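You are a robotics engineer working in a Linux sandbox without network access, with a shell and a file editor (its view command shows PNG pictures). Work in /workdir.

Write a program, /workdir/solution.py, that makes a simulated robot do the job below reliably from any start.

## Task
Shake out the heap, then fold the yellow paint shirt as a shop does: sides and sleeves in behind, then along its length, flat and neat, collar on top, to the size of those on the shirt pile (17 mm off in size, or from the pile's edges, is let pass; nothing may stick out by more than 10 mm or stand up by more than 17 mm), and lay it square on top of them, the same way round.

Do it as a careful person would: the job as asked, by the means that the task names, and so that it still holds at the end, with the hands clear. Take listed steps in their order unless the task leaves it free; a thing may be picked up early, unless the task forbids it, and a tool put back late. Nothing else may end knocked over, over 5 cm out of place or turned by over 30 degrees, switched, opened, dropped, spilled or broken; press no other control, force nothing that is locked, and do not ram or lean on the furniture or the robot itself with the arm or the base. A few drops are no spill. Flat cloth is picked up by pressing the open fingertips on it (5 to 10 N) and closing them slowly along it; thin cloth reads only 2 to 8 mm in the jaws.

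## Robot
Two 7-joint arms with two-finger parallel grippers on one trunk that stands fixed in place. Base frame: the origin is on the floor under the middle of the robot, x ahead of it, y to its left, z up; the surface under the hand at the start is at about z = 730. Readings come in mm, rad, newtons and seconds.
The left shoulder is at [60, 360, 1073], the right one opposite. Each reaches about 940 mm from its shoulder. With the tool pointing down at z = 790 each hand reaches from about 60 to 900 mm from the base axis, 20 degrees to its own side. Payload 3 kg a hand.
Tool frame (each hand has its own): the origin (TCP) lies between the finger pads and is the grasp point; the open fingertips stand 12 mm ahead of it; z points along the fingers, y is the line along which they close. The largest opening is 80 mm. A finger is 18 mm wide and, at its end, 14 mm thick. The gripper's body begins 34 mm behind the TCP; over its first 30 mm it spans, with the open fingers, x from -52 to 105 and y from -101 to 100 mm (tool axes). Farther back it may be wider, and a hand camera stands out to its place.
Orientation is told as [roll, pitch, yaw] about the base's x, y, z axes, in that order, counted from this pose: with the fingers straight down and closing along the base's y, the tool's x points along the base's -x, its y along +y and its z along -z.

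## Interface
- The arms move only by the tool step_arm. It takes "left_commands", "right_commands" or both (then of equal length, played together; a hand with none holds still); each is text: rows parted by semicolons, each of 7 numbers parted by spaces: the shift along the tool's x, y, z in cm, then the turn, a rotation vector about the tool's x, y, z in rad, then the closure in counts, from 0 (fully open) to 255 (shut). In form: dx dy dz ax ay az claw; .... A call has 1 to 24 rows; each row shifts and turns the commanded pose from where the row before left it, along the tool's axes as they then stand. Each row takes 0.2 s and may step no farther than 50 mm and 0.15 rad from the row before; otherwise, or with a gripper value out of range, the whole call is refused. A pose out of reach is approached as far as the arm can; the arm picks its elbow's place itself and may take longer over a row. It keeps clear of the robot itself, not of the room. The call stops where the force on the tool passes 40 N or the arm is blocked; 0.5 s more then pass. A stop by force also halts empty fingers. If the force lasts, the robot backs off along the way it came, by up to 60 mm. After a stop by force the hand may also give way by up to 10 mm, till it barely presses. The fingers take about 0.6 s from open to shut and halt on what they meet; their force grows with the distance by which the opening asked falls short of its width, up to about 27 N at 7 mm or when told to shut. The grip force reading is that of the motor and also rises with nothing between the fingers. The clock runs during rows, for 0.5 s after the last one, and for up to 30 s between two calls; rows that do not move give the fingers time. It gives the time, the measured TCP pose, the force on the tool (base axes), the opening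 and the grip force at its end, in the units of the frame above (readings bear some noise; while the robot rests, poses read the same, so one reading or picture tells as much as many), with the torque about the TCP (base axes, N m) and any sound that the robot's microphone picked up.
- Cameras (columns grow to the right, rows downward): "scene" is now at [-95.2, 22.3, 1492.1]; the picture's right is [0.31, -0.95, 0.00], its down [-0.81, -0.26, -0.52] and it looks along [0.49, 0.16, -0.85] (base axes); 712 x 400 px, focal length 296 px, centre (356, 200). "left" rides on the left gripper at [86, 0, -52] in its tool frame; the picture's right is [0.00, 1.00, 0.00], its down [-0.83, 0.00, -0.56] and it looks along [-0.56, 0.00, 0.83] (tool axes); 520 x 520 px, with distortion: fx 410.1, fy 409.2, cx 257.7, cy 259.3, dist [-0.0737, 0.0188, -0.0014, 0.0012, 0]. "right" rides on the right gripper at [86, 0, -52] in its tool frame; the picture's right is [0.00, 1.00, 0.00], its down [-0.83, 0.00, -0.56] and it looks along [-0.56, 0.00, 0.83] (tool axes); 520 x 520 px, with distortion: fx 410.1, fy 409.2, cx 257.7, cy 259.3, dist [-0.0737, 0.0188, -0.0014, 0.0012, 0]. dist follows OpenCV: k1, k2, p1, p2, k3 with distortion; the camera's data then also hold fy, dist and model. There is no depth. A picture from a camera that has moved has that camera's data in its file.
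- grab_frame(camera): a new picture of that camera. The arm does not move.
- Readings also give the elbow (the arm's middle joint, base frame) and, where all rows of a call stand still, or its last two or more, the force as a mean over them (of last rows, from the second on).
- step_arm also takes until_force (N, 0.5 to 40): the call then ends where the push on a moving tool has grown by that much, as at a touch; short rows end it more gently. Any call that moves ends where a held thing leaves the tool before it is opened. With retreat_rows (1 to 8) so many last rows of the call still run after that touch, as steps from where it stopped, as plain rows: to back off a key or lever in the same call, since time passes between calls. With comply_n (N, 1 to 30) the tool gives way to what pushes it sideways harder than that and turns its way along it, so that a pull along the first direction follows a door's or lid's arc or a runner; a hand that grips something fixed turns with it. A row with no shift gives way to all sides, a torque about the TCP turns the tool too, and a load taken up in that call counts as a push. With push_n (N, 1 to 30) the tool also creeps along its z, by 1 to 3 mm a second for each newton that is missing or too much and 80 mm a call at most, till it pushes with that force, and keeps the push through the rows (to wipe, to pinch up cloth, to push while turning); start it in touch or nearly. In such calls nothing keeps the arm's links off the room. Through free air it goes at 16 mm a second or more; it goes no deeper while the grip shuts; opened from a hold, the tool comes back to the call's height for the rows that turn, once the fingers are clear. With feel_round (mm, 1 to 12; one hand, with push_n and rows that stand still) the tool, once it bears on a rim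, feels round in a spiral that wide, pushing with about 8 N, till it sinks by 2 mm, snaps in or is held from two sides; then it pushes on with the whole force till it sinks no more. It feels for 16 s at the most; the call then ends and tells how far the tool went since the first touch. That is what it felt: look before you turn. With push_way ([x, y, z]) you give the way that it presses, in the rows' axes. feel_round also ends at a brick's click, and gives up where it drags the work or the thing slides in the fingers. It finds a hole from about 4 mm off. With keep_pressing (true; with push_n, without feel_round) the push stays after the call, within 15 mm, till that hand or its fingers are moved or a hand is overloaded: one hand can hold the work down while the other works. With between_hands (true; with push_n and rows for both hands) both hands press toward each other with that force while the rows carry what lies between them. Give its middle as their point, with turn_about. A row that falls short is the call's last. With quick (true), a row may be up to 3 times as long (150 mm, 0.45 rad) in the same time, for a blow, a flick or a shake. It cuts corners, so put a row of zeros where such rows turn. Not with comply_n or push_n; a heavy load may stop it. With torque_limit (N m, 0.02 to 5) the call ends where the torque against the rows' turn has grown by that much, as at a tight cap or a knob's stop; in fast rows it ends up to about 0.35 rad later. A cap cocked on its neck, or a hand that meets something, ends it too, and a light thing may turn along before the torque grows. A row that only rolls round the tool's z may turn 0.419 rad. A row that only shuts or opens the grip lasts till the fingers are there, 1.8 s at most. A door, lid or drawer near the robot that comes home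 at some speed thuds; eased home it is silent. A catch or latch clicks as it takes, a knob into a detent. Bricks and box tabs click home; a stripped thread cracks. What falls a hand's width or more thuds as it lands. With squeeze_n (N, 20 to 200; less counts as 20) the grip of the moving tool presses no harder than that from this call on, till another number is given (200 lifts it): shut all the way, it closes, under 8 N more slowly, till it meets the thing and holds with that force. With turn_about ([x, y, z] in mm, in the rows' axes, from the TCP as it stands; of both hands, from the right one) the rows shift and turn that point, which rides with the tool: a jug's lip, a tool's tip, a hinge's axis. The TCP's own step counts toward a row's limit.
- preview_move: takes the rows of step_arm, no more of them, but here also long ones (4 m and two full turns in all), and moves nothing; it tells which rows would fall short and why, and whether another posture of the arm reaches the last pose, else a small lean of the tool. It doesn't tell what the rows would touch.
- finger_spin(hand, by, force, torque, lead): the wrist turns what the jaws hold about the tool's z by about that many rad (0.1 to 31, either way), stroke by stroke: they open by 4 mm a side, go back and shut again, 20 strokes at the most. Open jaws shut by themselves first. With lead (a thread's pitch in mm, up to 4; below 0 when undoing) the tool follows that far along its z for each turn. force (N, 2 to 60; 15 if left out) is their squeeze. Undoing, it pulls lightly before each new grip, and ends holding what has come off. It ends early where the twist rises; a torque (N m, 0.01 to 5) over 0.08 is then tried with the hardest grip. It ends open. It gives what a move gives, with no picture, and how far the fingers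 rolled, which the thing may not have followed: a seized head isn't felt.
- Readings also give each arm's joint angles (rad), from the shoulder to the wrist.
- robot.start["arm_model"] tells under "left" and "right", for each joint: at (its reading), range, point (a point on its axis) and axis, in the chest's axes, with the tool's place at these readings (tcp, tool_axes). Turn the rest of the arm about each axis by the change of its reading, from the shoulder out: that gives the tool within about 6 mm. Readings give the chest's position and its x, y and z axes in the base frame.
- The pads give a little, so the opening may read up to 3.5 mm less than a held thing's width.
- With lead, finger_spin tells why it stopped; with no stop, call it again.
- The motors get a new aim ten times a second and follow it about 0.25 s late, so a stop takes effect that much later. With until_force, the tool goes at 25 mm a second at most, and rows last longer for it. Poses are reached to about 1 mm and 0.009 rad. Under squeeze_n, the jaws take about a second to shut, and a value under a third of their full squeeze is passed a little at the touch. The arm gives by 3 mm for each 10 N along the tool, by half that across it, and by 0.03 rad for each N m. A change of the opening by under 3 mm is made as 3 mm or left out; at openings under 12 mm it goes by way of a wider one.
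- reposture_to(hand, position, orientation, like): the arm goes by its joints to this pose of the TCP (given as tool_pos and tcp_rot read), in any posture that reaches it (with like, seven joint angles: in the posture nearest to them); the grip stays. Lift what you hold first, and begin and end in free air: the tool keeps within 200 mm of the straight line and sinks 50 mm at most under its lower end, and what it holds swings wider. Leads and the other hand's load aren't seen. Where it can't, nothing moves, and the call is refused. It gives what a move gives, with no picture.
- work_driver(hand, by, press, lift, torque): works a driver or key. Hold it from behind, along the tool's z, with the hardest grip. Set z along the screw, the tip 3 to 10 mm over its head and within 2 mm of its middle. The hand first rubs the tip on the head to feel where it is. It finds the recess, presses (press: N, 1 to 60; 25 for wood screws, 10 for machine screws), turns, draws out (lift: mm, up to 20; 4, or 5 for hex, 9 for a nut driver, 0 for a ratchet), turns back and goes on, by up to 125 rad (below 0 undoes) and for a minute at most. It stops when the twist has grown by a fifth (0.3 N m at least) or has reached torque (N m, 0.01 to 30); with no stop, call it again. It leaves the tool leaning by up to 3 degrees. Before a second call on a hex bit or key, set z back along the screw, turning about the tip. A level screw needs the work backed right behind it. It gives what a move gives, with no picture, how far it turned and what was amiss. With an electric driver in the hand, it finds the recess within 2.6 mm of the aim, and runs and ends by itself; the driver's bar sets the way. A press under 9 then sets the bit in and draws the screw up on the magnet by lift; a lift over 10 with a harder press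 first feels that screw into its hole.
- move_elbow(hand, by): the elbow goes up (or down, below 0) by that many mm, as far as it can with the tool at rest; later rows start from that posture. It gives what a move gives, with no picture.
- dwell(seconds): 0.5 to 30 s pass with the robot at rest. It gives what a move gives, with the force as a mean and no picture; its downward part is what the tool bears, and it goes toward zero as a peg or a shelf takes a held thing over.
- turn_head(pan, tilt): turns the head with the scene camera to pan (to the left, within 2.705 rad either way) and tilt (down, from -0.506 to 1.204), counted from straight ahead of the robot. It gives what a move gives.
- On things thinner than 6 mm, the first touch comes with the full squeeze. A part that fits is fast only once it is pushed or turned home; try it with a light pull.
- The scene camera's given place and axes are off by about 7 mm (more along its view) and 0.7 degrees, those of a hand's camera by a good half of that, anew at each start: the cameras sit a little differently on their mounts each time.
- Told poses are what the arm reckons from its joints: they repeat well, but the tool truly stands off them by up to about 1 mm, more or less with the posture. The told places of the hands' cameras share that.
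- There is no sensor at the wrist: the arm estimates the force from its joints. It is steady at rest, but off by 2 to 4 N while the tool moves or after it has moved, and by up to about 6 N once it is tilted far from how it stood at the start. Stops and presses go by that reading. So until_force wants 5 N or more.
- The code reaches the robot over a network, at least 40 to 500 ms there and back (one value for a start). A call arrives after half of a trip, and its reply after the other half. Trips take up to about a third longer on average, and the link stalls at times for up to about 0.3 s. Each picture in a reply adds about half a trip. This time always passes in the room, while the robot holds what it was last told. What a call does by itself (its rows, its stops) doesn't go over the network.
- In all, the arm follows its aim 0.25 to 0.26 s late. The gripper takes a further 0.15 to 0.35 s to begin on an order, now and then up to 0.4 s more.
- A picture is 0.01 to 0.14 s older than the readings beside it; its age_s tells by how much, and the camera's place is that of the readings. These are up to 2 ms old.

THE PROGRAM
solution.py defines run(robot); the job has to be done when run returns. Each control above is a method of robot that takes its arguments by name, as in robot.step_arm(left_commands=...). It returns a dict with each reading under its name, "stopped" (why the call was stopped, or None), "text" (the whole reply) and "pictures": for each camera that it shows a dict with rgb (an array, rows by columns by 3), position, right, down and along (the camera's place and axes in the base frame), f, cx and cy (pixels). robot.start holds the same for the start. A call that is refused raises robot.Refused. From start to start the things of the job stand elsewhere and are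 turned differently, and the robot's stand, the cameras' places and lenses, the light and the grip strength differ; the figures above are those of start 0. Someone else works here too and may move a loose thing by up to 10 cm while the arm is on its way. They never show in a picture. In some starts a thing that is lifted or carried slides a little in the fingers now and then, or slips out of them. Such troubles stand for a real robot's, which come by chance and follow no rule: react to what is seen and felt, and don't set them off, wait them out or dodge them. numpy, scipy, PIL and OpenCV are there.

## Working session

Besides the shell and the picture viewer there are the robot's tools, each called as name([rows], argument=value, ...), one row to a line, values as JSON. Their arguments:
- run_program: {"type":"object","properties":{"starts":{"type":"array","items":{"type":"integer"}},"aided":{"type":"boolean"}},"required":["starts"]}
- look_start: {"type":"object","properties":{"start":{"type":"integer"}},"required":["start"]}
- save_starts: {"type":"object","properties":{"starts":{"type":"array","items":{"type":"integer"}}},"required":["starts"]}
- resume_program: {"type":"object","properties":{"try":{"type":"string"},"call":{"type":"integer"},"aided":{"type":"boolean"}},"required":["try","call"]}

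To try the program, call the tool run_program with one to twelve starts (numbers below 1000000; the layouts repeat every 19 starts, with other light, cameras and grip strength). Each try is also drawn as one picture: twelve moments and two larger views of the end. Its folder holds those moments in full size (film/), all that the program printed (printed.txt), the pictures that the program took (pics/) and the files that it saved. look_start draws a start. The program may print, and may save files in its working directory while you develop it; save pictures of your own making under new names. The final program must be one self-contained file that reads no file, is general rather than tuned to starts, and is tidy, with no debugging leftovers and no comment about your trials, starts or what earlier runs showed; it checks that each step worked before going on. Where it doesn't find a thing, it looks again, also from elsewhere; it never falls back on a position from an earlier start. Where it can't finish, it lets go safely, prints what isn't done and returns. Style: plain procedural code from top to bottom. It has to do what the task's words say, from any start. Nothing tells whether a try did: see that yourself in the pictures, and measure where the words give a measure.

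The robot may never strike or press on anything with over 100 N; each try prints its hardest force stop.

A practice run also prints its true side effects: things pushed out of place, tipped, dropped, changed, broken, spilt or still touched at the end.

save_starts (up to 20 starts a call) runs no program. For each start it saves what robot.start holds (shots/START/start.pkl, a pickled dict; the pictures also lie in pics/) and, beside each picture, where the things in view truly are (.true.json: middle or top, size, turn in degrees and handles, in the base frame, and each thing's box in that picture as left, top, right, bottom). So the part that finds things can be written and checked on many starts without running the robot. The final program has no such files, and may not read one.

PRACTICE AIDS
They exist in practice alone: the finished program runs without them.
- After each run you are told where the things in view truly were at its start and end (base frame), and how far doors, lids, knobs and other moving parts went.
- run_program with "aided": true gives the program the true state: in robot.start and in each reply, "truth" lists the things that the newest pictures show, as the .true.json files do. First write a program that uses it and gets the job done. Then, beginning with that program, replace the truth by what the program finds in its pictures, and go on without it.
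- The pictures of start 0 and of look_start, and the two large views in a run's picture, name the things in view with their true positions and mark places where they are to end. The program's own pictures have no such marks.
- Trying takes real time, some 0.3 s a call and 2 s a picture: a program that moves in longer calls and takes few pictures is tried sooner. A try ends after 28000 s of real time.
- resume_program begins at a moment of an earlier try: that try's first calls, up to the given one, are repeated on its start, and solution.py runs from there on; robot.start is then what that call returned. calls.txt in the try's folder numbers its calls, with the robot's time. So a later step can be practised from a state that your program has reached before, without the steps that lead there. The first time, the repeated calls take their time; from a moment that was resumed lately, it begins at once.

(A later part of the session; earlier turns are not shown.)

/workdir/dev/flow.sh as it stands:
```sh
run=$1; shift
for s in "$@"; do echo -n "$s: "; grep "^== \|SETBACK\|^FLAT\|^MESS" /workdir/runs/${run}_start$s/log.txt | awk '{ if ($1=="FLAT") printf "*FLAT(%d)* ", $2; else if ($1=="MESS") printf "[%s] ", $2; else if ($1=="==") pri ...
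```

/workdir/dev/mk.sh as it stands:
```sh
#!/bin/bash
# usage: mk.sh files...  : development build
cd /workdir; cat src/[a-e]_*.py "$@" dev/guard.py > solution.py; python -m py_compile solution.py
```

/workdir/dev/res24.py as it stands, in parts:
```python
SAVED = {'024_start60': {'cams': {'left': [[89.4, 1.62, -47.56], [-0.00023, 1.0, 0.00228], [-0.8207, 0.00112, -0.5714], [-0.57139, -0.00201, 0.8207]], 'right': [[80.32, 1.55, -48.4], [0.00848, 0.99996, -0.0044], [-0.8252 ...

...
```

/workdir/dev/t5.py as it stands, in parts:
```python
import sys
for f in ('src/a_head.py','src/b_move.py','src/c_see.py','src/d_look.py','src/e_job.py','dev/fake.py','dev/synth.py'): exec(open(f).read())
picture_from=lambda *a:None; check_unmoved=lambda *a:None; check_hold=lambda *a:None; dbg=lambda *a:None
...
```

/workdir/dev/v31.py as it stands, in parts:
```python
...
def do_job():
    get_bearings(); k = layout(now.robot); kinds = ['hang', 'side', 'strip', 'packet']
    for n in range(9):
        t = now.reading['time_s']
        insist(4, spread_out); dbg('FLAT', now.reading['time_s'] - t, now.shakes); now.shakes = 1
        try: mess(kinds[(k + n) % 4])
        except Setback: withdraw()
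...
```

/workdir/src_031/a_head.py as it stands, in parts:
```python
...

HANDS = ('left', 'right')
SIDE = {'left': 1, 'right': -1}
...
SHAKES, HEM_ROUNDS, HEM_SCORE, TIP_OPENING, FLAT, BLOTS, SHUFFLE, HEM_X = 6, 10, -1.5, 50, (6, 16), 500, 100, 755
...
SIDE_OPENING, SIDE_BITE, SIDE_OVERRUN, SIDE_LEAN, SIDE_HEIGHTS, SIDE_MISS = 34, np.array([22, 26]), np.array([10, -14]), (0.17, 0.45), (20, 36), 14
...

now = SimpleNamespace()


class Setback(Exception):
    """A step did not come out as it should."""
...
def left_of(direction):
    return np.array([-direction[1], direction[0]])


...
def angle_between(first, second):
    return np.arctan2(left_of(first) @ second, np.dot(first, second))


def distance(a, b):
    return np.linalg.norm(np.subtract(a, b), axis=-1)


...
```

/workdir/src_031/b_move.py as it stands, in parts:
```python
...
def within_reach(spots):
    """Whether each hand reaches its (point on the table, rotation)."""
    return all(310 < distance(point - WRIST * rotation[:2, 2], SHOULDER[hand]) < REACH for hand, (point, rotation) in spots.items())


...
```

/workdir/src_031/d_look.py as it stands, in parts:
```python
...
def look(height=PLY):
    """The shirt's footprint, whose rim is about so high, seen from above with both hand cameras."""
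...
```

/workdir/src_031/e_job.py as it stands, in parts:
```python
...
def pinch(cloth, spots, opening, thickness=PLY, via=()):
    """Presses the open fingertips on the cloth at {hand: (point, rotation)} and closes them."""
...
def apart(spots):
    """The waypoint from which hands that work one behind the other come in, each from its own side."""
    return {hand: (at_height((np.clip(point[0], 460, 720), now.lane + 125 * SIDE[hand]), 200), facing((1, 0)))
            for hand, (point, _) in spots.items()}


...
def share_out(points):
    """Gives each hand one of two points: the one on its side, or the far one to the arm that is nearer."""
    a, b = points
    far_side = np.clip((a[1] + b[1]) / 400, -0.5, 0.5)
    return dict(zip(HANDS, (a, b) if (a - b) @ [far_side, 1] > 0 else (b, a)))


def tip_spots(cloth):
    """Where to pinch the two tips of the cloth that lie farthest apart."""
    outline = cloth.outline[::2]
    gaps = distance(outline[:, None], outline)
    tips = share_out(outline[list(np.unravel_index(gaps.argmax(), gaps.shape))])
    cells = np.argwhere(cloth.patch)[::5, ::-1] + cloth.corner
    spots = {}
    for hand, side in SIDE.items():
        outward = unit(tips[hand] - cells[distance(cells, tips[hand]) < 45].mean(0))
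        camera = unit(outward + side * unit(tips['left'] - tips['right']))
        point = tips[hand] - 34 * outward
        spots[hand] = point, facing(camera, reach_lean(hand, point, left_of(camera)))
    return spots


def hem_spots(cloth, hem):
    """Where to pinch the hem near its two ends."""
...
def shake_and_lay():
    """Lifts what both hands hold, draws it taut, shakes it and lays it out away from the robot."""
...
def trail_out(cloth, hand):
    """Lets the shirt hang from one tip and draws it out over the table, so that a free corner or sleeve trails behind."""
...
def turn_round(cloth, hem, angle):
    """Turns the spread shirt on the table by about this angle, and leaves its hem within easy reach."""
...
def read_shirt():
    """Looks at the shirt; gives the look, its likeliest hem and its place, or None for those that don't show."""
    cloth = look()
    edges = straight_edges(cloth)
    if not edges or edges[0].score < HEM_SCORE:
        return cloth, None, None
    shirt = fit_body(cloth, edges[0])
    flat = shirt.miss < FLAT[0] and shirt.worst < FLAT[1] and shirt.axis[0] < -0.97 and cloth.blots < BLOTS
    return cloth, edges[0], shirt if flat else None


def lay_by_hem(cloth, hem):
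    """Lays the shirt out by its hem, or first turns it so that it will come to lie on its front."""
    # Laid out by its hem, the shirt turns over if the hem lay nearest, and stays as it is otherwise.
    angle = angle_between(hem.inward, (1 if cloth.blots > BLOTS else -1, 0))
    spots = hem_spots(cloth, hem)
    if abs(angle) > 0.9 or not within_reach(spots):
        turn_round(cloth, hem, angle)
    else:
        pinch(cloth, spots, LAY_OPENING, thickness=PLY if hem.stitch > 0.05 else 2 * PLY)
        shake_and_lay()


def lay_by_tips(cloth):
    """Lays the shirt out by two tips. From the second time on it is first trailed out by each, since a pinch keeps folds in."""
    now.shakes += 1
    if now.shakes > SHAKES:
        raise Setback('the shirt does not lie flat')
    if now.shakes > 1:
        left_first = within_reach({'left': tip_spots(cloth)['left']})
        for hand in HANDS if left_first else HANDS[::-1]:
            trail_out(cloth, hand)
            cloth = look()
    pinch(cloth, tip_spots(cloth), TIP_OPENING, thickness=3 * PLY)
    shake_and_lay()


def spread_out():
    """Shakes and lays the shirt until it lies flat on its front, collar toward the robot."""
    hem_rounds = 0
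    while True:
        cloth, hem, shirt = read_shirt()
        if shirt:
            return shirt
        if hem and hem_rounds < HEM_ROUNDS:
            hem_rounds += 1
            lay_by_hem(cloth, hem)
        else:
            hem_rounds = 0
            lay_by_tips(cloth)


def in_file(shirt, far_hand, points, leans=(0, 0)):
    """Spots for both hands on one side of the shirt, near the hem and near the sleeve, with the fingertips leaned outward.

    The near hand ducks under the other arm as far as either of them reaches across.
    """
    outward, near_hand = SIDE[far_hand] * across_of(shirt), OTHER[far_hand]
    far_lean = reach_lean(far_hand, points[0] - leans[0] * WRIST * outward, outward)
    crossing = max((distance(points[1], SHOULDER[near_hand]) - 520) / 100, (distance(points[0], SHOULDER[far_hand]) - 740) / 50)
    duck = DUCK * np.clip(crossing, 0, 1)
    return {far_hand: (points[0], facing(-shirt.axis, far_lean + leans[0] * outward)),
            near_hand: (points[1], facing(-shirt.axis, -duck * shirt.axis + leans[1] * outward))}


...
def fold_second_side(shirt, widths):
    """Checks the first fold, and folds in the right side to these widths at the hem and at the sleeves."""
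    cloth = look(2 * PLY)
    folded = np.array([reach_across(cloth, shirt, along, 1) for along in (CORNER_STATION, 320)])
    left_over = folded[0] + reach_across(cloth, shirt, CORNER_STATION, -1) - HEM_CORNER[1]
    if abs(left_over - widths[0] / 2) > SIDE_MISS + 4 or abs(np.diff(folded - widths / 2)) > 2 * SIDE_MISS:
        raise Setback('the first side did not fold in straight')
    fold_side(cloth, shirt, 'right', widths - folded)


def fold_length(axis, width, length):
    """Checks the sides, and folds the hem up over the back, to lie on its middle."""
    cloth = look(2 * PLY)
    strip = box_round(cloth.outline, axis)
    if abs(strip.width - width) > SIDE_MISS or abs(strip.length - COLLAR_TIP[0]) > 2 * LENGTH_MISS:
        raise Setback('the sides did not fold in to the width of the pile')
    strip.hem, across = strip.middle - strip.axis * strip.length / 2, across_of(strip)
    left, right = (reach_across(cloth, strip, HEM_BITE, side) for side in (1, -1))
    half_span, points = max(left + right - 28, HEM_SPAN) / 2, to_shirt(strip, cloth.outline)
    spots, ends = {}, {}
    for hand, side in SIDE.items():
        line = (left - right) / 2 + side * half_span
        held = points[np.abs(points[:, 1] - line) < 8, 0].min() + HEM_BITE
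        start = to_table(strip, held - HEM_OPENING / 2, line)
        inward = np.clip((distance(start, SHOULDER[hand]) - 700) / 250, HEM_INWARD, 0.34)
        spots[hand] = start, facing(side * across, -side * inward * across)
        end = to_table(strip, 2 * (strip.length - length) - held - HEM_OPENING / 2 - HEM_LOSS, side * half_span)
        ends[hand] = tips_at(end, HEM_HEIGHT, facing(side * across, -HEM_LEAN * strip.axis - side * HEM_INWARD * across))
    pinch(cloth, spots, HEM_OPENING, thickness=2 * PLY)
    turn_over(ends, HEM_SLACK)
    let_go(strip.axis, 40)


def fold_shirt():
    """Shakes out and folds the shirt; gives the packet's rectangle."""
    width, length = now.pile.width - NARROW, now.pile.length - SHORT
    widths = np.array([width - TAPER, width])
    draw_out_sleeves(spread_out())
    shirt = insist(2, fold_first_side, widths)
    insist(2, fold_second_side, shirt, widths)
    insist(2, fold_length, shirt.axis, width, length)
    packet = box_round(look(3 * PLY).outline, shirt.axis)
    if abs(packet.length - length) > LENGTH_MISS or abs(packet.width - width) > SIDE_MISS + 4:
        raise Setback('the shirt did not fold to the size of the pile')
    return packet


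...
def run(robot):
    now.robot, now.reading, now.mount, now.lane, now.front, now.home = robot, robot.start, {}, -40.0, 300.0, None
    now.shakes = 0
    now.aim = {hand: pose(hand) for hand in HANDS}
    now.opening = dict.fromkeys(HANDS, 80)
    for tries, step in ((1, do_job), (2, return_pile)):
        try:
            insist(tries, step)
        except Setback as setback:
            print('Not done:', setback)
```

```bash
cd /workdir && python - <<'E'
p='src/a_head.py'; s=open(p).read()
i=s.index("HANDS = ('left'"); j=s.index("now = SimpleNamespace()")
s=s[:i]+'''# The robot.
HANDS = ('left', 'right')
SIDE = {'left': 1, 'right': -1}
OTHER = {'left': 'right', 'right': 'left'}
SHOULDER = {hand: np.array([60.0, 360.0 * SIDE[hand]]) for hand in HANDS}
FINGERS_DOWN = np.diag([-1.0, 1.0, -1.0])
CAMERA_AT, CAMERA_LOOKS = np.array([86.0, 0, -52]), np.array([-0.56, 0, 0.83])    # in the tool frame
FINGERTIP, WRIST = 12.0, 207            # from the TCP ahead to the fingertips and back to the wrist
REACH, EASY_REACH = 785, (365, 768)     # level distance from shoulder to wrist when working on the table
POSTURE = {'left': [0.0, 0.0, 0.5, 1.82, -0.2, 1.4, -1.0], 'right': [-1.4, 0.45, 1.9, 1.96, -0.62, 1.5, -0.92]}
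PARKING = {'left': (500, 260), 'right': (480, -400)}
TABLE = 730.0

# The shirt. Points of its body are (distance from the hem, distance from the middle line).
HEM_CORNER, ARMPIT, SHOULDER_SEAM, COLLAR_TIP = (0, 160), (255, 160), (388, 138), (430, 55)
PLY = 3.0                               # thickness of the flat shirt, front and back together
PRESS, TOUCH = 3.5, 1.6                 # how far the arm gives in a pinch; height of fingertips that drag the cloth

# Shaking out. Here and below, a bite is how far inside the cloth's edge a pinch takes hold.
SHAKE = np.array([(0, 0, 90), (0, 0, 0), (0, 0, 90), (0, 0, 0)])
TIP_ROUNDS, HEM_ROUNDS = 9, 10          # most tries at laying the shirt out by its tips and by its hem
HEM_SCORE, OPEN_AREA = -1.5, 80000      # least score of a hem; least footprint of a shirt that can be turned
FLAT_MISS, BLOTS = (6, 16), 500         # a flat shirt's mean and worst miss from the pattern; paint that marks its front
TIP_OPENING, LAY_OPENING, LAY_BITE, LAY_LEAN, SLACK = 50, 38, 27, 0.45, 12
HEM_X, SHUFFLE = 755, 100               # where the hem lies for folding; the slide that rolls out a sleeve

# Folding in the sides. Pairs are for the hand at the hem and the hand at the sleeve.
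NARROW, TAPER = 3, 35                   # the sleeves come in to so much less than the pile's width, the hem farther
CORNER_STATION, SIDE_OPENING, SIDE_BITE = 24, 34, np.array([22, 26])
SIDE_OVERRUN, SIDE_LEAN, SIDE_HEIGHTS = np.array([10, -14]), (0.17, 0.45), (20, 36)    # where the hands let go
SIDE_SLACK, DUCK = 9, 0.32
WIDTH_MISS = 21

# Folding along the length.
SHORT, HEM_LOSS = 2, 18                 # the packet is so much shorter than the pile; cloth that the bend takes up
HEM_SPAN, HEM_OPENING, HEM_BITE, HEM_INWARD = 114, 38, 27, 0.15
HEM_SLACK, HEM_LEAN, HEM_HEIGHT = 26, 0.55, 50
LENGTH_MISS = 17

# Sliding the pile.
PUSHER, GYRATION = 14, 80               # from the TCP to the fingers' flank; the pile's radius of gyration
PUSH_OFFSETS = (-38, 12)                # the stretch of the pile's side that bears a push, from its middle
PUSH_TILT, PUSH_LOW = 0.48, 2.5         # lean and height of the fingers on the way back
HANDOVER = -210                         # the y at which the right hand takes over from the left

# Stacking.
PILE_LOFT, PILE_RIM = 7, 4.5            # the pile is so much higher and wider than its top looks
END_SPAN, END_OPENING, END_BITE, END_INWARD = 130, 48, 32, 0.125                       # the hold on the packet's fold
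END_LEAN, END_CLEAR, END_REST, END_SLIT, END_SWEEP = 0.5, 16, 18, 28, 55               # setting it down and letting go
STRETCH, OVER, DRIFT = 12, 15, (-1.0, 3.0)                                             # allowances for the hanging packet
EDGE_MISS, STICK_OUT = 16, 12
PATS = [(30, 66), (30, 33), (30, 0), (30, -33), (30, -66), (-62, -66), (-62, 0), (-62, 66)]
TUCKS, TUCK_OPENING, TUCK_DEPTH = (-25, 25, 75), 18, 12

'''+s[j:]
s=s.replace("now = SimpleNamespace()\n","now = SimpleNamespace()     # the robot, its last readings and commanded poses, and what is known of the table\n")
open(p,'w').write(s)

p='src/e_job.py'; s=open(p).read()
def rep(a,b,n=1):
    global s
    assert s.count(a)==n,(a,s.count(a)); s=s.replace(a,b)
rep('''def tip_spots(cloth):
    """Where to pinch the two tips of the cloth that lie farthest apart."""
    outline = cloth.outline[::2]
    gaps = distance(outline[:, None], outline)
    tips = share_out(outline[list(np.unravel_index(gaps.argmax(), gaps.shape))])
''','''def far_tips(cloth):
    """The two tips of the cloth that lie farthest apart."""
    outline = cloth.outline[::2]
    gaps = distance(outline[:, None], outline)
    return outline[list(np.unravel_index(gaps.argmax(), gaps.shape))]


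def flank_tips(cloth):
    """The tip that stands out most beside the far tips, and the one of those that is farther from it."""
    a, b = far_tips(cloth)
    flank = cloth.outline[np.abs((cloth.outline - a) @ left_of(b - a)).argmax()]
    return flank, max(a, b, key=lambda tip: distance(tip, flank))


def tip_spots(cloth, choose=far_tips):
    """Where to pinch two tips of the cloth."""
    tips = share_out(choose(cloth))
''')
rep("shirt.miss < FLAT[0] and shirt.worst < FLAT[1]","shirt.miss < FLAT_MISS[0] and shirt.worst < FLAT_MISS[1]")
i=s.index("def lay_by_hem("); j=s.index("def in_file(")
s=s[:i]+'''def lay_by_hem(cloth, hem):
    """Lays the shirt out by its hem, or first turns it so that it will come to lie on its front; False if neither can be."""
    # Laid out by its hem, the shirt turns over if the hem lay nearest, and stays as it is otherwise.
    angle = angle_between(hem.inward, (1 if cloth.blots > BLOTS else -1, 0))
    spots = hem_spots(cloth, hem)
    if cloth.area > OPEN_AREA and (abs(angle) > 0.9 or not within_reach(spots)):
        turn_round(cloth, hem, angle)
    elif abs(hem.inward[0]) > 0.5 and within_reach(spots):
        pinch(cloth, spots, LAY_OPENING, thickness=PLY if hem.stitch > 0.05 else 2 * PLY)
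        shake_and_lay()
    else:
        return False
    return True


def lay_by_tips(cloth, number):
    """Lays the shirt out by two tips, chosen by the number of the try.

    Held by its far tips, it may hang doubled over its diagonal; two neighbouring tips then open it.
    Folds that are caught in the pinches come out only when it is trailed.
    """
    spots = tip_spots(cloth, flank_tips)
    if number % 2 == 0 or not within_reach(spots):
        if number > 0:
            for hand in HANDS if within_reach({'left': tip_spots(cloth)['left']}) else HANDS[::-1]:
                trail_out(cloth, hand)
                cloth = look()
        spots = tip_spots(cloth)
    pinch(cloth, spots, TIP_OPENING, thickness=3 * PLY)
    shake_and_lay()


def spread_out():
    """Shakes and lays the shirt until it lies flat on its front, collar toward the robot."""
    hem_rounds = 0
    while True:
        cloth, hem, shirt = read_shirt()
        if shirt:
            return shirt
        if hem and hem_rounds < HEM_ROUNDS and lay_by_hem(cloth, hem):
            hem_rounds += 1
        elif now.tip_rounds < TIP_ROUNDS:
            hem_rounds, now.tip_rounds = 0, now.tip_rounds + 1
            lay_by_tips(cloth, now.tip_rounds - 1)
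        else:
            raise Setback('the shirt does not lie flat')


'''+s[j:]
rep("now.shakes = 0","now.tip_rounds = 0")
rep("> SIDE_MISS + 4 or abs(np.diff(folded - widths / 2)) > 2 * SIDE_MISS","> WIDTH_MISS or abs(np.diff(folded - widths / 2)) > 1.5 * WIDTH_MISS")
rep("abs(strip.width - width) > SIDE_MISS or","abs(strip.width - width) > WIDTH_MISS or")
rep("abs(packet.width - width) > SIDE_MISS + 4","abs(packet.width - width) > WIDTH_MISS")
open(p,'w').write(s)
E
grep -n "SIDE_MISS\|SHAKES\|FLAT\[\|shakes" src/*.py dev/logtail.py dev/snaps.py dev/fk* dev/fake* 2>/dev/null | cut -c1-150; sed -i 's/now.shakes); now.shakes = 1/now.tip_rounds); now.tip_rounds = 1/' dev/v31.py; cat dev/guard.py; cat dev/fk.sh
```

```text
src/e_job.py:136:    """Lifts what both hands hold, draws it taut, shakes it and lays it out away from the robot."""

_run = run
def run(robot):
    try: _run(robot)
    except Exception as e:
        dbg('CRASH', traceback.format_exc()); print('CRASH', repr(e)[:150])
cd /workdir; (PAR=0 python dev/t4.py > /tmp/p0 2>&1 & PAR=1 python dev/t4.py > /tmp/p1 2>&1; wait); cat /tmp/p0 /tmp/p1 | sed 's/slv:G15.  s1:G16.  len:G126//; s/pick:G148  lay:G147//; s/repick:G14.//' | cut -c1-250
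```

```bash
cd /workdir && dev/mk.sh dev/logtail.py dev/snaps.py && timeout 500 bash dev/fk.sh | cut -c1-130 | head -24
```

```text
0 -50 t375  trr:M0.11 dia:M0.11 slv:G152  s1:G165  len:G135    [([666, -536], 8), ([608, -256], 1), [0.0, 0.0, 0.0, 0.0, 0.1], [-0
2 -50 t379  trr:M0.11 dia:M0.11 slv:G152  s1:G165  len:G135    [([579, -509], -33), ([608, -256], 1), [0.0, 0.0, 0.0, 0.0, 0.1], [
4 -50 t372  trr:M0.11 dia:M0.11 slv:G152  s1:G165  len:G135    [([647, -500], 13), ([607, -256], 1), [0.0, 0.0, 0.0, 0.0, 0.1], [-
6 -50 t399  dia:M0.11 slv:G152  s1:G165  len:G135    [([731, -506], 9), ([706, -104], 0), [0.0, 0.0, 0.0, 0.0, 0.0], [-0.0, 0.0, 0
8 -50 t400  slv:G152  s1:G165  len:G135  fetch:G169    insp:G169  pat:G169  ret:G169 M0.08 [([820, -499], 11), ([743, -84], 12), [
10 -50 t372  trr:M0.11 dia:M0.11 slv:G152  s1:G165  len:G135    [([583, -479], 0), ([605, -255], 0), [0.0, 0.0, 0.0, 0.0, -0.0], [
12 -50 t388  trr:M0.11 dia:M0.11 slv:G152  s1:G165  len:G135    [([465, -575], -18), ([605, -255], 0), [0.0, 0.0, 0.0, 0.0, -0.0],
14 -50 t373  trr:M0.11 dia:M0.11 slv:G152  s1:G165  len:G135    [([638, -514], 0), ([608, -256], 1), [0.0, 0.0, 0.0, 0.0, 0.1], [-
16 -50 t404  slv:G152  s1:G165  len:G135    [([740, -593], 8), ([706, -104], 0), [0.0, 0.0, 0.0, 0.0, 0.0], [-0.0, 0.0, 0]]
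18 -50 t373  dia:M0.11 slv:G152  s1:G165  len:G135    [([620, -492], 0), ([608, -256], 1), [0.0, 0.0, 0.0, 0.0, 0.1], [-0.0, 0.0, 
1 -30 t373  dia:M0.11 r2:G166  slv:G153  s1:G167  len:G134    [([656, -439], 31), ([607, -235], 0), [0.0, 0.0, 0.0, 0.0, 0.0], [-0
3 -50 t382  slv:G152  s1:G165  len:G135    [([726, -529], 34), ([608, -256], 1), [0.0, 0.0, 0.0, 0.0, 0.1], [-0.0, -0.0, 0]]
5 -50 t376  trr:M0.11 dia:M0.11 slv:G152  s1:G165  len:G135    [([544, -453], -10), ([605, -254], 0), [0.0, 0.1, 0.0, 0.0, -0.0], 
7 -50 t400  trr:M0.11 dia:M0.11 slv:G152  s1:G165  len:G135    [([691, -539], -15), ([706, -104], 0), [0.0, 0.0, 0.0, 0.0, 0.0], [
9 -50 t381  trr:M0.11 dia:M0.11 slv:G152  s1:G165  len:G135    [([592, -507], 33), ([605, -254], 0), [0.0, 0.1, 0.0, 0.0, -0.0], [
11 -30 t369  dia:M0.11 r2:G166  slv:G153  s1:G167  len:G134    [([634, -423], 19), ([607, -250], 0), [0.0, 0.0, 0.0, 0.0, 0.0], [-
13 -50 t373  slv:G152  s1:G165  len:G135    [([663, -508], 20), ([607, -256], 1), [0.0, 0.0, 0.0, 0.0, 0.0], [-0.0, 0.0, 0]]
15 -50 t410  slv:G153  s1:G163  len:G134    [([812, -539], -23), ([712, -95], 1), [0.0, 0.0, 0.0, 0.0, 0.1], [-8.0, -0.0, 12]]
17 -50 t393  trr:M0.11 dia:M0.11 slv:G152  s1:G165  len:G135    [([507, -568], 25), ([605, -255], 0), [0.0, 0.0, 0.0, 0.0, -0.0], 
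```

run_program(starts=[86,87,88,89,90,93,94,95,98,102,103,110])

```text
start 86: the program ran to its end; ended at 375 s after 220 calls; force stops 0; side effects: none; picture: runs/032_start86/film.png
truly, at the start (base frame, mm): yellow paint shirt middle [391.0, 77.0, 762.0], its own corners (two of the hem, then the upper outer ends) [[312.0, 73.0, 731.0], [384.0, 82.0, 731.0], [440.0, -21.0, 731.0], [336.0, 154.0, 731.0]], the middle of its top edge [475.0, 55.0, 735.0], 20% lying open; laundry tray middle [643.0, 429.0, 755.0], turned 9.0 degrees
truly, at the end (base frame, mm): yellow paint shirt middle [598.0, -476.0, 784.0], its own corners (two of the hem, then the upper outer ends) [[692.0, -479.0, 776.0], [666.0, -542.0, 779.0], [638.0, -466.0, 783.0], [607.0, -511.0, 785.0]], the middle of its top edge [710.0, -504.0, 773.0], 28% lying open; folded purple paint shirt middle [610.0, -479.0, 761.0], turned -105.0 degrees; folded teal paint shirt middle [605.0, -485.0, 740.0], turned -108.0 degrees; laundry tray middle [643.0, 429.0, 755.0], turned 9.0 degrees

start 87: the program ran to its end; ended at 374 s after 211 calls; force stops 0; side effects: none; picture: runs/032_start87/film.png
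truly, at the start (base frame, mm): yellow paint shirt middle [391.0, 127.0, 762.0], its own corners (two of the hem, then the upper outer ends) [[312.0, 123.0, 731.0], [384.0, 132.0, 731.0], [440.0, 29.0, 731.0], [336.0, 204.0, 731.0]], the middle of its top edge [475.0, 105.0, 735.0], 20% lying open; laundry tray middle [662.0, 495.0, 755.0], turned -5.0 degrees
truly, at the end (base frame, mm): yellow paint shirt middle [625.0, -409.0, 783.0], its own corners (two of the hem, then the upper outer ends) [[703.0, -359.0, 776.0], [728.0, -411.0, 778.0], [667.0, -368.0, 780.0], [680.0, -441.0, 785.0]], the middle of its top edge [734.0, -365.0, 773.0], 28% lying open; folded purple paint shirt middle [636.0, -411.0, 761.0], turned -72.0 degrees; folded teal paint shirt middle [637.0, -415.0, 740.0], turned -74.0 degrees

start 88: the program ran to its end; ended at 405 s after 213 calls; force stops 0; side effects: none; picture: runs/032_start88/film.png
truly, at the start (base frame, mm): yellow paint shirt middle [391.0, 27.0, 762.0], its own corners (two of the hem, then the upper outer ends) [[312.0, 23.0, 731.0], [384.0, 32.0, 731.0], [440.0, -71.0, 731.0], [336.0, 104.0, 731.0]], the middle of its top edge [475.0, 5.0, 735.0], 20% lying open; laundry tray middle [643.0, 382.0, 755.0], turned -17.0 degrees
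truly, at the end (base frame, mm): yellow paint shirt middle [456.0, -568.0, 783.0], its own corners (two of the hem, then the upper outer ends) [[558.0, -563.0, 776.0], [531.0, -644.0, 775.0], [488.0, -555.0, 782.0], [494.0, -629.0, 787.0]], the middle of its top edge [573.0, -603.0, 773.0], 29% lying open; folded purple paint shirt middle [468.0, -569.0, 761.0], turned -106.0 degrees; folded teal paint shirt middle [464.0, -572.0, 740.0], turned -110.0 degrees; laundry tray middle [643.0, 382.0, 755.0], turned -17.0 degrees

start 89: the program ran to its end; ended at 368 s after 208 calls; force stops 0; side effects: none; picture: runs/032_start89/film.png
truly, at the start (base frame, mm): yellow paint shirt middle [491.0, 27.0, 762.0], its own corners (two of the hem, then the upper outer ends) [[412.0, 23.0, 731.0], [484.0, 31.0, 731.0], [540.0, -71.0, 731.0], [436.0, 104.0, 731.0]], the middle of its top edge [575.0, 5.0, 735.0], 20% lying open; folded purple paint shirt middle [662.0, -500.0, 761.0], turned -111.0 degrees; folded teal paint shirt middle [656.0, -504.0, 740.0], turned -114.0 degrees; laundry tray middle [749.0, 381.0, 755.0], turned -5.0 degrees
truly, at the end (base frame, mm): yellow paint shirt middle [658.0, -503.0, 784.0], its own corners (two of the hem, then the upper outer ends) [[771.0, -499.0, 777.0], [720.0, -575.0, 776.0], [709.0, -473.0, 787.0], [678.0, -568.0, 791.0]], the middle of its top edge [766.0, -542.0, 773.0], 27% lying open; folded purple paint shirt middle [676.0, -496.0, 761.0], turned -110.0 degrees; folded teal paint shirt middle [671.0, -500.0, 740.0], turned -112.0 degrees

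start 90: the program ran to its end; ended at 354 s after 212 calls; force stops 0; side effects: none; picture: runs/032_start90/film.png
truly, at the start (base frame, mm): yellow paint shirt middle [391.0, 77.0, 762.0], its own corners (two of the hem, then the upper outer ends) [[312.0, 73.0, 731.0], [384.0, 82.0, 731.0], [440.0, -21.0, 731.0], [336.0, 154.0, 731.0]], the middle of its top edge [475.0, 55.0, 735.0], 20% lying open; laundry tray middle [567.0, 446.0, 755.0], turned 3.0 degrees
truly, at the end (base frame, mm): yellow paint shirt middle [670.0, -498.0, 783.0], its own corners (two of the hem, then the upper outer ends) [[770.0, -481.0, 776.0], [757.0, -533.0, 776.0], [713.0, -458.0, 781.0], [714.0, -547.0, 791.0]], the middle of its top edge [785.0, -486.0, 773.0], 28% lying open; folded purple paint shirt middle [681.0, -495.0, 761.0], turned -90.0 degrees; folded teal paint shirt middle [680.0, -503.0, 740.0], turned -93.0 degrees; laundry tray middle [567.0, 446.0, 755.0], turned 3.0 degrees

start 93: the program ran to its end; ended at 386 s after 224 calls; force stops 0; side effects: none; picture: runs/032_start93/film.png
truly, at the start (base frame, mm): yellow paint shirt middle [391.0, 27.0, 762.0], its own corners (two of the hem, then the upper outer ends) [[312.0, 23.0, 731.0], [384.0, 32.0, 731.0], [440.0, -71.0, 731.0], [336.0, 104.0, 731.0]], the middle of its top edge [475.0, 5.0, 735.0], 20% lying open; laundry tray middle [664.0, 403.0, 755.0], turned -6.0 degrees; folded purple paint shirt middle [507.0, -568.0, 761.0], turned -65.0 degrees; folded teal paint shirt middle [509.0, -578.0, 740.0], turned -68.0 degrees
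truly, at the end (base frame, mm): yellow paint shirt middle [498.0, -561.0, 783.0], its own corners (two of the hem, then the upper outer ends) [[558.0, -508.0, 781.0], [604.0, -574.0, 779.0], [524.0, -529.0, 786.0], [565.0, -591.0, 788.0]], the middle of its top edge [605.0, -512.0, 773.0], 29% lying open; folded purple paint shirt middle [506.0, -558.0, 761.0], turned -66.0 degrees; folded teal paint shirt middle [507.0, -567.0, 740.0], turned -68.0 degrees; laundry tray middle [664.0, 403.0, 755.0], turned -6.0 degrees

start 94: the program ran to its end; ended at 470 s after 220 calls; force stops 0; side effects: none; picture: runs/032_start94/film.png
truly, at the start (base frame, mm): yellow paint shirt middle [441.0, 127.0, 762.0], its own corners (two of the hem, then the upper outer ends) [[362.0, 123.0, 731.0], [434.0, 132.0, 731.0], [490.0, 29.0, 731.0], [386.0, 204.0, 731.0]], the middle of its top edge [525.0, 105.0, 735.0], 20% lying open; folded purple paint shirt middle [614.0, -483.0, 761.0], turned -100.0 degrees
truly, at the end (base frame, mm): yellow paint shirt middle [605.0, -473.0, 784.0], its own corners (two of the hem, then the upper outer ends) [[695.0, -487.0, 776.0], [679.0, -527.0, 776.0], [633.0, -471.0, 784.0], [639.0, -528.0, 793.0]], the middle of its top edge [718.0, -482.0, 773.0], 27% lying open; folded purple paint shirt middle [619.0, -474.0, 761.0], turned -100.0 degrees; folded teal paint shirt middle [616.0, -485.0, 740.0], turned -103.0 degrees

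start 95: the program ran to its end; ended at 445 s after 218 calls; force stops 0; side effects: none; picture: runs/032_start95/film.png
truly, at the start (base frame, mm): yellow paint shirt middle [385.0, 59.0, 762.0], its own corners (two of the hem, then the upper outer ends) [[464.0, 63.0, 731.0], [392.0, 54.0, 731.0], [336.0, 157.0, 731.0], [440.0, -18.0, 731.0]], the middle of its top edge [301.0, 81.0, 735.0], 20% lying open; laundry tray middle [623.0, 414.0, 755.0], turned -12.0 degrees
truly, at the end (base frame, mm): yellow paint shirt middle [656.0, -526.0, 784.0], its own corners (two of the hem, then the upper outer ends) [[744.0, -494.0, 776.0], [742.0, -548.0, 783.0], [673.0, -469.0, 781.0], [676.0, -529.0, 788.0]], the middle of its top edge [769.0, -520.0, 773.0], 26% lying open; folded purple paint shirt middle [675.0, -526.0, 761.0], turned -83.0 degrees; folded teal paint shirt middle [676.0, -528.0, 740.0], turned -86.0 degrees; laundry tray middle [623.0, 414.0, 755.0], turned -12.0 degrees

start 98: the program ran to its end; ended at 386 s after 218 calls; force stops 0; side effects: none; picture: runs/032_start98/film.png
truly, at the start (base frame, mm): yellow paint shirt middle [485.0, 9.0, 762.0], its own corners (two of the hem, then the upper outer ends) [[564.0, 13.0, 731.0], [492.0, 4.0, 731.0], [436.0, 107.0, 731.0], [540.0, -68.0, 731.0]], the middle of its top edge [401.0, 31.0, 735.0], 20% lying open; laundry tray middle [727.0, 397.0, 755.0], turned 5.0 degrees
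truly, at the end (base frame, mm): yellow paint shirt middle [719.0, -529.0, 783.0], its own corners (two of the hem, then the upper outer ends) [[780.0, -461.0, 776.0], [812.0, -505.0, 785.0], [724.0, -480.0, 781.0], [799.0, -543.0, 789.0]], the middle of its top edge [819.0, -464.0, 772.0], 28% lying open; folded purple paint shirt middle [723.0, -522.0, 761.0], turned -56.0 degrees; folded teal paint shirt middle [724.0, -532.0, 740.0], turned -58.0 degrees

start 102: the program ran to its end; ended at 431 s after 207 calls; force stops 0; side effects: none; picture: runs/032_start102/film.png
truly, at the start (base frame, mm): yellow paint shirt middle [391.0, 27.0, 762.0], its own corners (two of the hem, then the upper outer ends) [[312.0, 23.0, 731.0], [384.0, 32.0, 731.0], [440.0, -71.0, 731.0], [336.0, 104.0, 731.0]], the middle of its top edge [475.0, 5.0, 735.0], 20% lying open; laundry tray middle [565.0, 417.0, 755.0], turned 1.0 degrees
truly, at the end (base frame, mm): yellow paint shirt middle [690.0, -529.0, 784.0], its own corners (two of the hem, then the upper outer ends) [[779.0, -541.0, 774.0], [768.0, -584.0, 776.0], [716.0, -499.0, 782.0], [706.0, -568.0, 799.0]], the middle of its top edge [802.0, -564.0, 773.0], 27% lying open; folded purple paint shirt middle [709.0, -532.0, 761.0], turned -105.0 degrees; folded teal paint shirt middle [705.0, -539.0, 740.0], turned -108.0 degrees; laundry tray middle [565.0, 417.0, 755.0], turned 1.0 degrees

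start 103: the program ran to its end; ended at 468 s after 224 calls; force stops 0; side effects: none; picture: runs/032_start103/film.png
truly, at the start (base frame, mm): yellow paint shirt middle [491.0, 77.0, 762.0], its own corners (two of the hem, then the upper outer ends) [[412.0, 73.0, 731.0], [484.0, 81.0, 731.0], [540.0, -21.0, 731.0], [436.0, 154.0, 731.0]], the middle of its top edge [575.0, 55.0, 735.0], 20% lying open; laundry tray middle [742.0, 440.0, 755.0], turned 0.0 degrees
truly, at the end (base frame, mm): yellow paint shirt middle [807.0, -489.0, 784.0], its own corners (two of the hem, then the upper outer ends) [[887.0, -457.0, 778.0], [887.0, -497.0, 774.0], [866.0, -437.0, 781.0], [867.0, -535.0, 788.0]], the middle of its top edge [924.0, -466.0, 773.0], 27% lying open; folded purple paint shirt middle [822.0, -493.0, 761.0], turned -80.0 degrees; folded teal paint shirt middle [821.0, -491.0, 740.0], turned -81.0 degrees

start 110: the program ran to its end; ended at 397 s after 229 calls; force stops 0; side effects: none; picture: runs/032_start110/film.png
truly, at the start (base frame, mm): yellow paint shirt middle [541.0, 27.0, 762.0], its own corners (two of the hem, then the upper outer ends) [[462.0, 23.0, 731.0], [534.0, 32.0, 731.0], [590.0, -71.0, 731.0], [486.0, 104.0, 731.0]], the middle of its top edge [625.0, 5.0, 735.0], 20% lying open; laundry tray middle [786.0, 411.0, 755.0], turned 0.0 degrees
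truly, at the end (base frame, mm): yellow paint shirt middle [797.0, -529.0, 784.0], its own corners (two of the hem, then the upper outer ends) [[879.0, -520.0, 775.0], [851.0, -583.0, 775.0], [834.0, -521.0, 779.0], [835.0, -582.0, 789.0]], the middle of its top edge [921.0, -569.0, 773.0], 30% lying open; folded purple paint shirt middle [806.0, -526.0, 761.0], turned -100.0 degrees; folded teal paint shirt middle [803.0, -537.0, 740.0], turned -103.0 degrees
Not done: the shirt does not lie square on the pile
```

```bash
cd /workdir && bash dev/flow.sh 032 86 87 88 89 90 93 94 95 98 102 103 110 | grep . ; python dev/judge.py /tmp/j.png 032 86:610,-479,-105 87:636,-411,-72 88:468,-569,-106 89:676,-496,-110 90:681,-495,-90 93:506,-558,-66 94:619,-474,-100 95:675,-526,-83 98:723,-522,-56 102:709,-532,-105 103:822,-493,-80 110:806,-526,-100; for s in 86 87 88 89 90 93 94 95 98 102 103 110; do d=runs/032_start$s; echo -n "$s "; grep -m1 "RES read_pile" $d/log.txt | grep -o "'length.*" | tr -d "\n" | cut -c1-32 | tr -d '\n'; grep -m1 "RES fold_sides" $d/log.txt | grep -o "'length.*" | tr -d "\n"; grep -m1 "RES fold_length " $d/log.txt | grep -o "'length.*" | tr -d "\n";  grep "RES inspect" $d/log.txt | cut -c12-60 | tr -d '\n'; echo; done | sed "s/'length'://g; s/'width'://g"
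```

```text
86: start T S H H slv F1 F2 F3 fetch push lay pat ret trk push trk 
87: start T S H slv F1 F2 F3 fetch push lay pat ret trk push trk 
88: start T S H slv F1 F2 F3 fetch push lay pat ret trk push trk 
89: start T S H slv F1 F2 F3 fetch push lay pat ret trk push trk 
90: start T S H slv F1 F2 F3 fetch push lay pat ret trk push trk 
93: start T S H H slv F1 F2 F3 fetch push lay pat ret trk push trk 
94: start T S H H slv F1 F2 F3 fetch push lay pat ret trk push trk 
95: start T S R H slv F1 F2 F3 fetch push lay pat ret trk push trk 
98: start T S R H slv F1 F2 F3 fetch push lay pat ret trk push trk 
102: start T S H slv F1 F2 F3 fetch push lay pat ret trk push trk 
103: start T S H slv F1 F2 F3 fetch push lay pat ret trk push_pile trk push trk 
110: start T S H slv F1 F2 F3 fetch push lay pat W ret trk push_pile trk push trk 
86 over c/f/l/r [-3.  5. -2.  5.] box 228x192 -2deg w [166. 186. 191.] own [-2.2  1.7  2.1  4. ] [-0.2 -1.   0.8  2.4]
87 over c/f/l/r [2. 3. 8. 1.] box 231x199 3deg w [166. 183. 189.] own [-0.4  1.8  8.5 -2. ] [ 4.   1.5  7.4 -1.3]
88 over c/f/l/r [ 2.  4. -3. 13.] box 235x199 -0deg w [168. 189. 198.] own [1.  1.5 3.6 7.6] [4.3 2.1 2.2 4.1]
89 over c/f/l/r [ -7.   4. -13.  14.] box 225x190 2deg w [167. 180. 189.] own [-5.3 -0.3 -2.5  1.5] [-3.7  1.9  0.2  1.5]
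90 over c/f/l/r [-0. -0.  2.  0.] box 227x191 1deg w [173. 185. 190.] own [-1.8 -0.7  3.8 -2.4] [ 2.6 -0.1  5.9 -3.7]
93 over c/f/l/r [ 6. -2.  3.  5.] box 232x197 -1deg w [169. 184. 196.] own [-2.5  1.2  4.2  3.1] [ 4.8 -0.6  3.9  2.6]
94 over c/f/l/r [-8.  7. -4. -0.] box 228x185 -1deg w [160. 177. 181.] own [-6.7  7.5 -5.6 -1.2] [-5.1  6.  -4.3 -1.6]
95 over c/f/l/r [-13.  10.  -4.  -6.] box 225x180 0deg w [158. 174. 179.] own [-11.2   5.9  -2.4 -10.2] [-8.3  6.7 -2.6 -7.9]
98 over c/f/l/r [ 1.  0. -3.  4.] box 230x189 0deg w [167. 179. 189.] own [ 4.4  0.4 -3.9  4. ] [ 3.7 -1.7 -2.9  2.1]
102 over c/f/l/r [-11.  11.  -7.   1.] box 229x183 -0deg w [161. 174. 182.] own [-5.2  8.4 -2.3 -8. ] [-5.6  7.7  0.8 -8.2]
103 over c/f/l/r [ 3.  8.  2. -3.] box 237x187 4deg w [148. 177. 186.] own [ 3.2  3.1  3.8 -6.3] [ 4.4  6.5  4.3 -6.4]
110 over c/f/l/r [18.  2. -3. 12.] box 244x193 -8deg w [174. 186. 184.] own [19.9 -1.4 -2.5  8.6] [21.2  2.9 -1.2  4.3]
86  220.7,  180.4, 438.9,  179.1} 216.1,  184.6} [-2.2  1.7  2.1  4. ] [-1.2  0.3  1.6  2. ] [-0.2 -1.   0.8  2.4]
87  220.0,  180.1, 439.9,  181.2} 212.6,  182.7} [-0.4  1.8  8.5 -2. ] [ 4.   1.2  8.9 -0.6] [ 4.   1.5  7.4 -1.3]
88  220.9,  180.4, 444.5,  179.3} 214.4,  182.1} [1.  1.5 3.6 7.6] [4.3 2.1 4.  6.6] [4.3 2.1 2.2 4.1]
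89  219.1,  179.6, 446.4,  175.3} 214.3,  179.5} [-5.3 -0.3 -2.5  1.5] [-3.   1.9 -0.   1.5] [-3.7  1.9  0.2  1.5]
90  218.7,  180.1, 441.1,  183.4} 214.0,  185.5} [-1.8 -0.7  3.8 -2.4] [ 3.6 -0.2  4.1 -3. ] [ 2.6 -0.1  5.9 -3.7]
93  220.1,  180.0, 439.1,  177.7} 217.0,  182.0} [-2.5  1.2  4.2  3.1] [ 3.8 -0.8  3.9  2.8] [ 4.8 -0.6  3.9  2.6]
94  218.8,  178.7, 438.9,  169.0} 217.6,  174.8} [-6.7  7.5 -5.6 -1.2] [-5.   6.1 -4.5 -1.6] [-5.1  6.  -4.3 -1.6]
95  220.5,  179.2, 440.2,  173.7} 211.8,  177.2} [-11.2   5.9  -2.4 -10.2] [-8.2  6.6 -2.3 -8.2] [-8.3  6.7 -2.6 -7.9]
98  220.0,  180.3, 438.0,  176.0} 213.2,  180.5} [ 4.4  0.4 -3.9  4. ] [ 5.6 -1.4 -2.1  2.1] [ 3.7 -1.7 -2.9  2.1]
102  219.6,  180.2, 438.1,  177.3} 212.3,  181.1} [-5.2  8.4 -2.3 -8. ] [-5.5  8.2  1.  -9.2] [-5.6  7.7  0.8 -8.2]
103  220.9,  178.3, 441.1,  175.2} 217.9,  181.4} [ 3.2  3.1  3.8 -6.3] [ 3.5  6.6  5.5 -5.7] [ 4.4  6.5  4.3 -6.4]
110  224.5,  182.0, 439.0,  184.2} 226.8,  187.0} [19.9 -1.4 -2.5  8.6] [20.9  2.5 -2.6  6.5] [21.2  2.9 -1.2  4.3]
```

View /tmp/j.png

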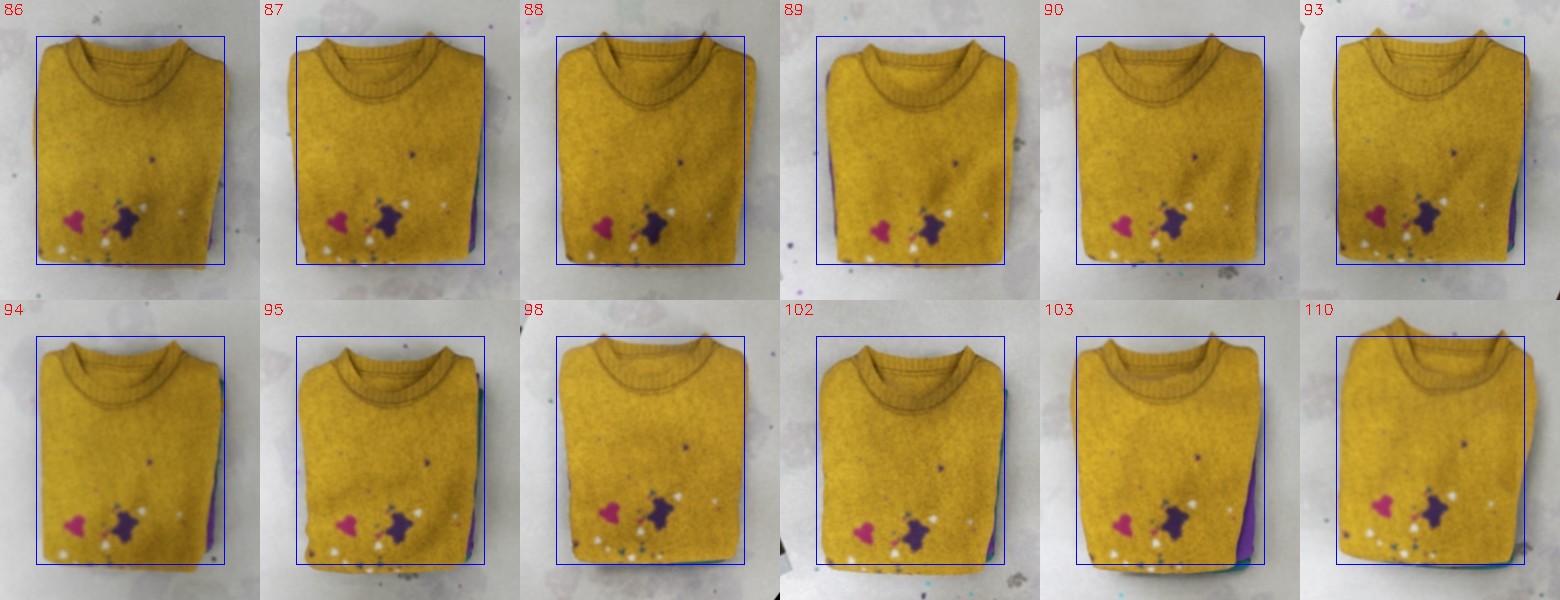

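```bash
cd /workdir && head -20 dev/seq.py; grep "RES read_pile\|RES box_round\|RES fit_body" runs/032_start110/log.txt | cut -c1-150; python dev/seq.py /tmp/s.png 032 110 2>&1 | tail -3
```

```text
"""usage: seq.py out run_dir... : every look at the pile in these tries, with the true pile outline"""
import sys,re
exec(open('/workdir/dev/hmap.py').read().split("if __name__=='__main__':\n    cols")[0])
out=sys.argv[1]; rows=[]
for name in sys.argv[2:]:
    d=f'/workdir/runs/{name}'; ims=[]
    for l in open(d+'/log.txt'):
        if l.startswith('KEEP'): last=f'{d}/{int(l.split()[1]):02d}_{l.split()[2]}.pkl'
        if not (l.startswith('RES inspect') or l.startswith('RES track_pile')): continue
        D=pickle.load(open(last,'rb')); T={t['name'].split()[-3]:t for t in D[1] if 'shirt' in t['name']}
        P=T.get('purple') or T.get('teal')
        if not P: continue
        mid=np.array(P['centre'][:2]); a=np.radians(P['yaw']+90); ax=np.array([np.cos(a),np.sin(a)]); ac=np.array([-ax[1],ax[0]])
        c=ns['map_cloth'](D[0],mid,783,(440,440))
        if not c or 'yellow' not in T: continue
        p=(c.outline-mid)@np.column_stack([ax,ac]); b=ns['box_round'](p,np.array([1.,0]))
        ov=np.array([p[:,0].max()-114.5,-p[:,0].min()-114.5,p[:,1].max()-94.5,-p[:,1].min()-94.5])
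        print(name,l.split()[1],'over c/f/l/r',np.round(ov),f'box {b.length:.0f}x{b.width:.0f}','top',T['yellow']['top_z'],'pile',P['centre'][:2],P['yaw'])
        im=top(D[0],mid,786,(400,400),k=0); M=cv2.getRotationMatrix2D((200,200),-np.degrees(a),1); im=cv2.warpAffine(im,M,(400,400))[50:350,70:330].copy()
        cv2.rectangle(im,(130-94,150-114),(130+94,150+114),(0,0,255),1); cv2.putText(im,name[-2:]+' '+l.split()[1],(3,14),0,0.5,(255,0,0),1); ims.append(im)
RES box_round {'middle': [813.9, -536.6], 'axis': [-0.928, 0.371], 'length': 224.5, 'width': 182.0}
RES read_pile {'middle': [813.9, -536.6], 'axis': [0.928, -0.371], 'length': 224.5, 'width': 182.0, 'height': 30.0}
RES fit_body {'hem': [524.7, -33.7], 'axis': [1.0, -0.003], 'miss': 25.7, 'worst': 129.3}
RES fit_body {'hem': [818.2, -79.1], 'axis': [-0.999, 0.036], 'miss': 4.5, 'worst': 11.5}
RES fit_body {'hem': [771.3, -154.7], 'axis': [-0.999, 0.046], 'miss': 5.1, 'worst': 10.4}
RES fit_body {'hem': [763.5, -48.5], 'axis': [-1.0, -0.02], 'miss': 3.7, 'worst': 9.8}
RES box_round {'middle': [552.2, -44.5], 'axis': [-0.998, -0.064], 'length': 439.0, 'width': 184.2}
RES box_round {'middle': [459.3, -50.1], 'axis': [-0.998, -0.062], 'length': 226.8, 'width': 187.0}
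RES box_round {'middle': [814.5, -534.6], 'axis': [-0.926, 0.377], 'length': 223.4, 'width': 182.7}
RES read_pile {'middle': [814.5, -534.6], 'axis': [0.926, -0.377], 'length': 223.4, 'width': 182.7, 'height': 31.0}
RES box_round {'middle': [764.8, -78.0], 'axis': [0.938, 0.347], 'length': 213.1, 'width': 179.5}
RES read_pile {'middle': [764.8, -78.0], 'axis': [0.938, 0.347], 'length': 213.1, 'width': 179.5, 'height': 37.0}
RES box_round {'middle': [460.5, -50.8], 'axis': [-1.0, -0.025], 'length': 227.3, 'width': 187.2}
RES box_round {'middle': [772.1, -75.1], 'axis': [0.964, 0.266], 'length': 245.1, 'width': 191.0}
RES box_round {'middle': [804.5, -198.9], 'axis': [0.99, 0.143], 'length': 244.5, 'width': 191.0}
RES box_round {'middle': [810.0, -528.9], 'axis': [0.953, -0.304], 'length': 243.5, 'width': 191.9}
    for l in open(d+'/log.txt'):
             ~~~~^^^^^^^^^^^^^^
FileNotFoundError: [Errno 2] No such file or directory: '/workdir/runs/032/log.txt'
```

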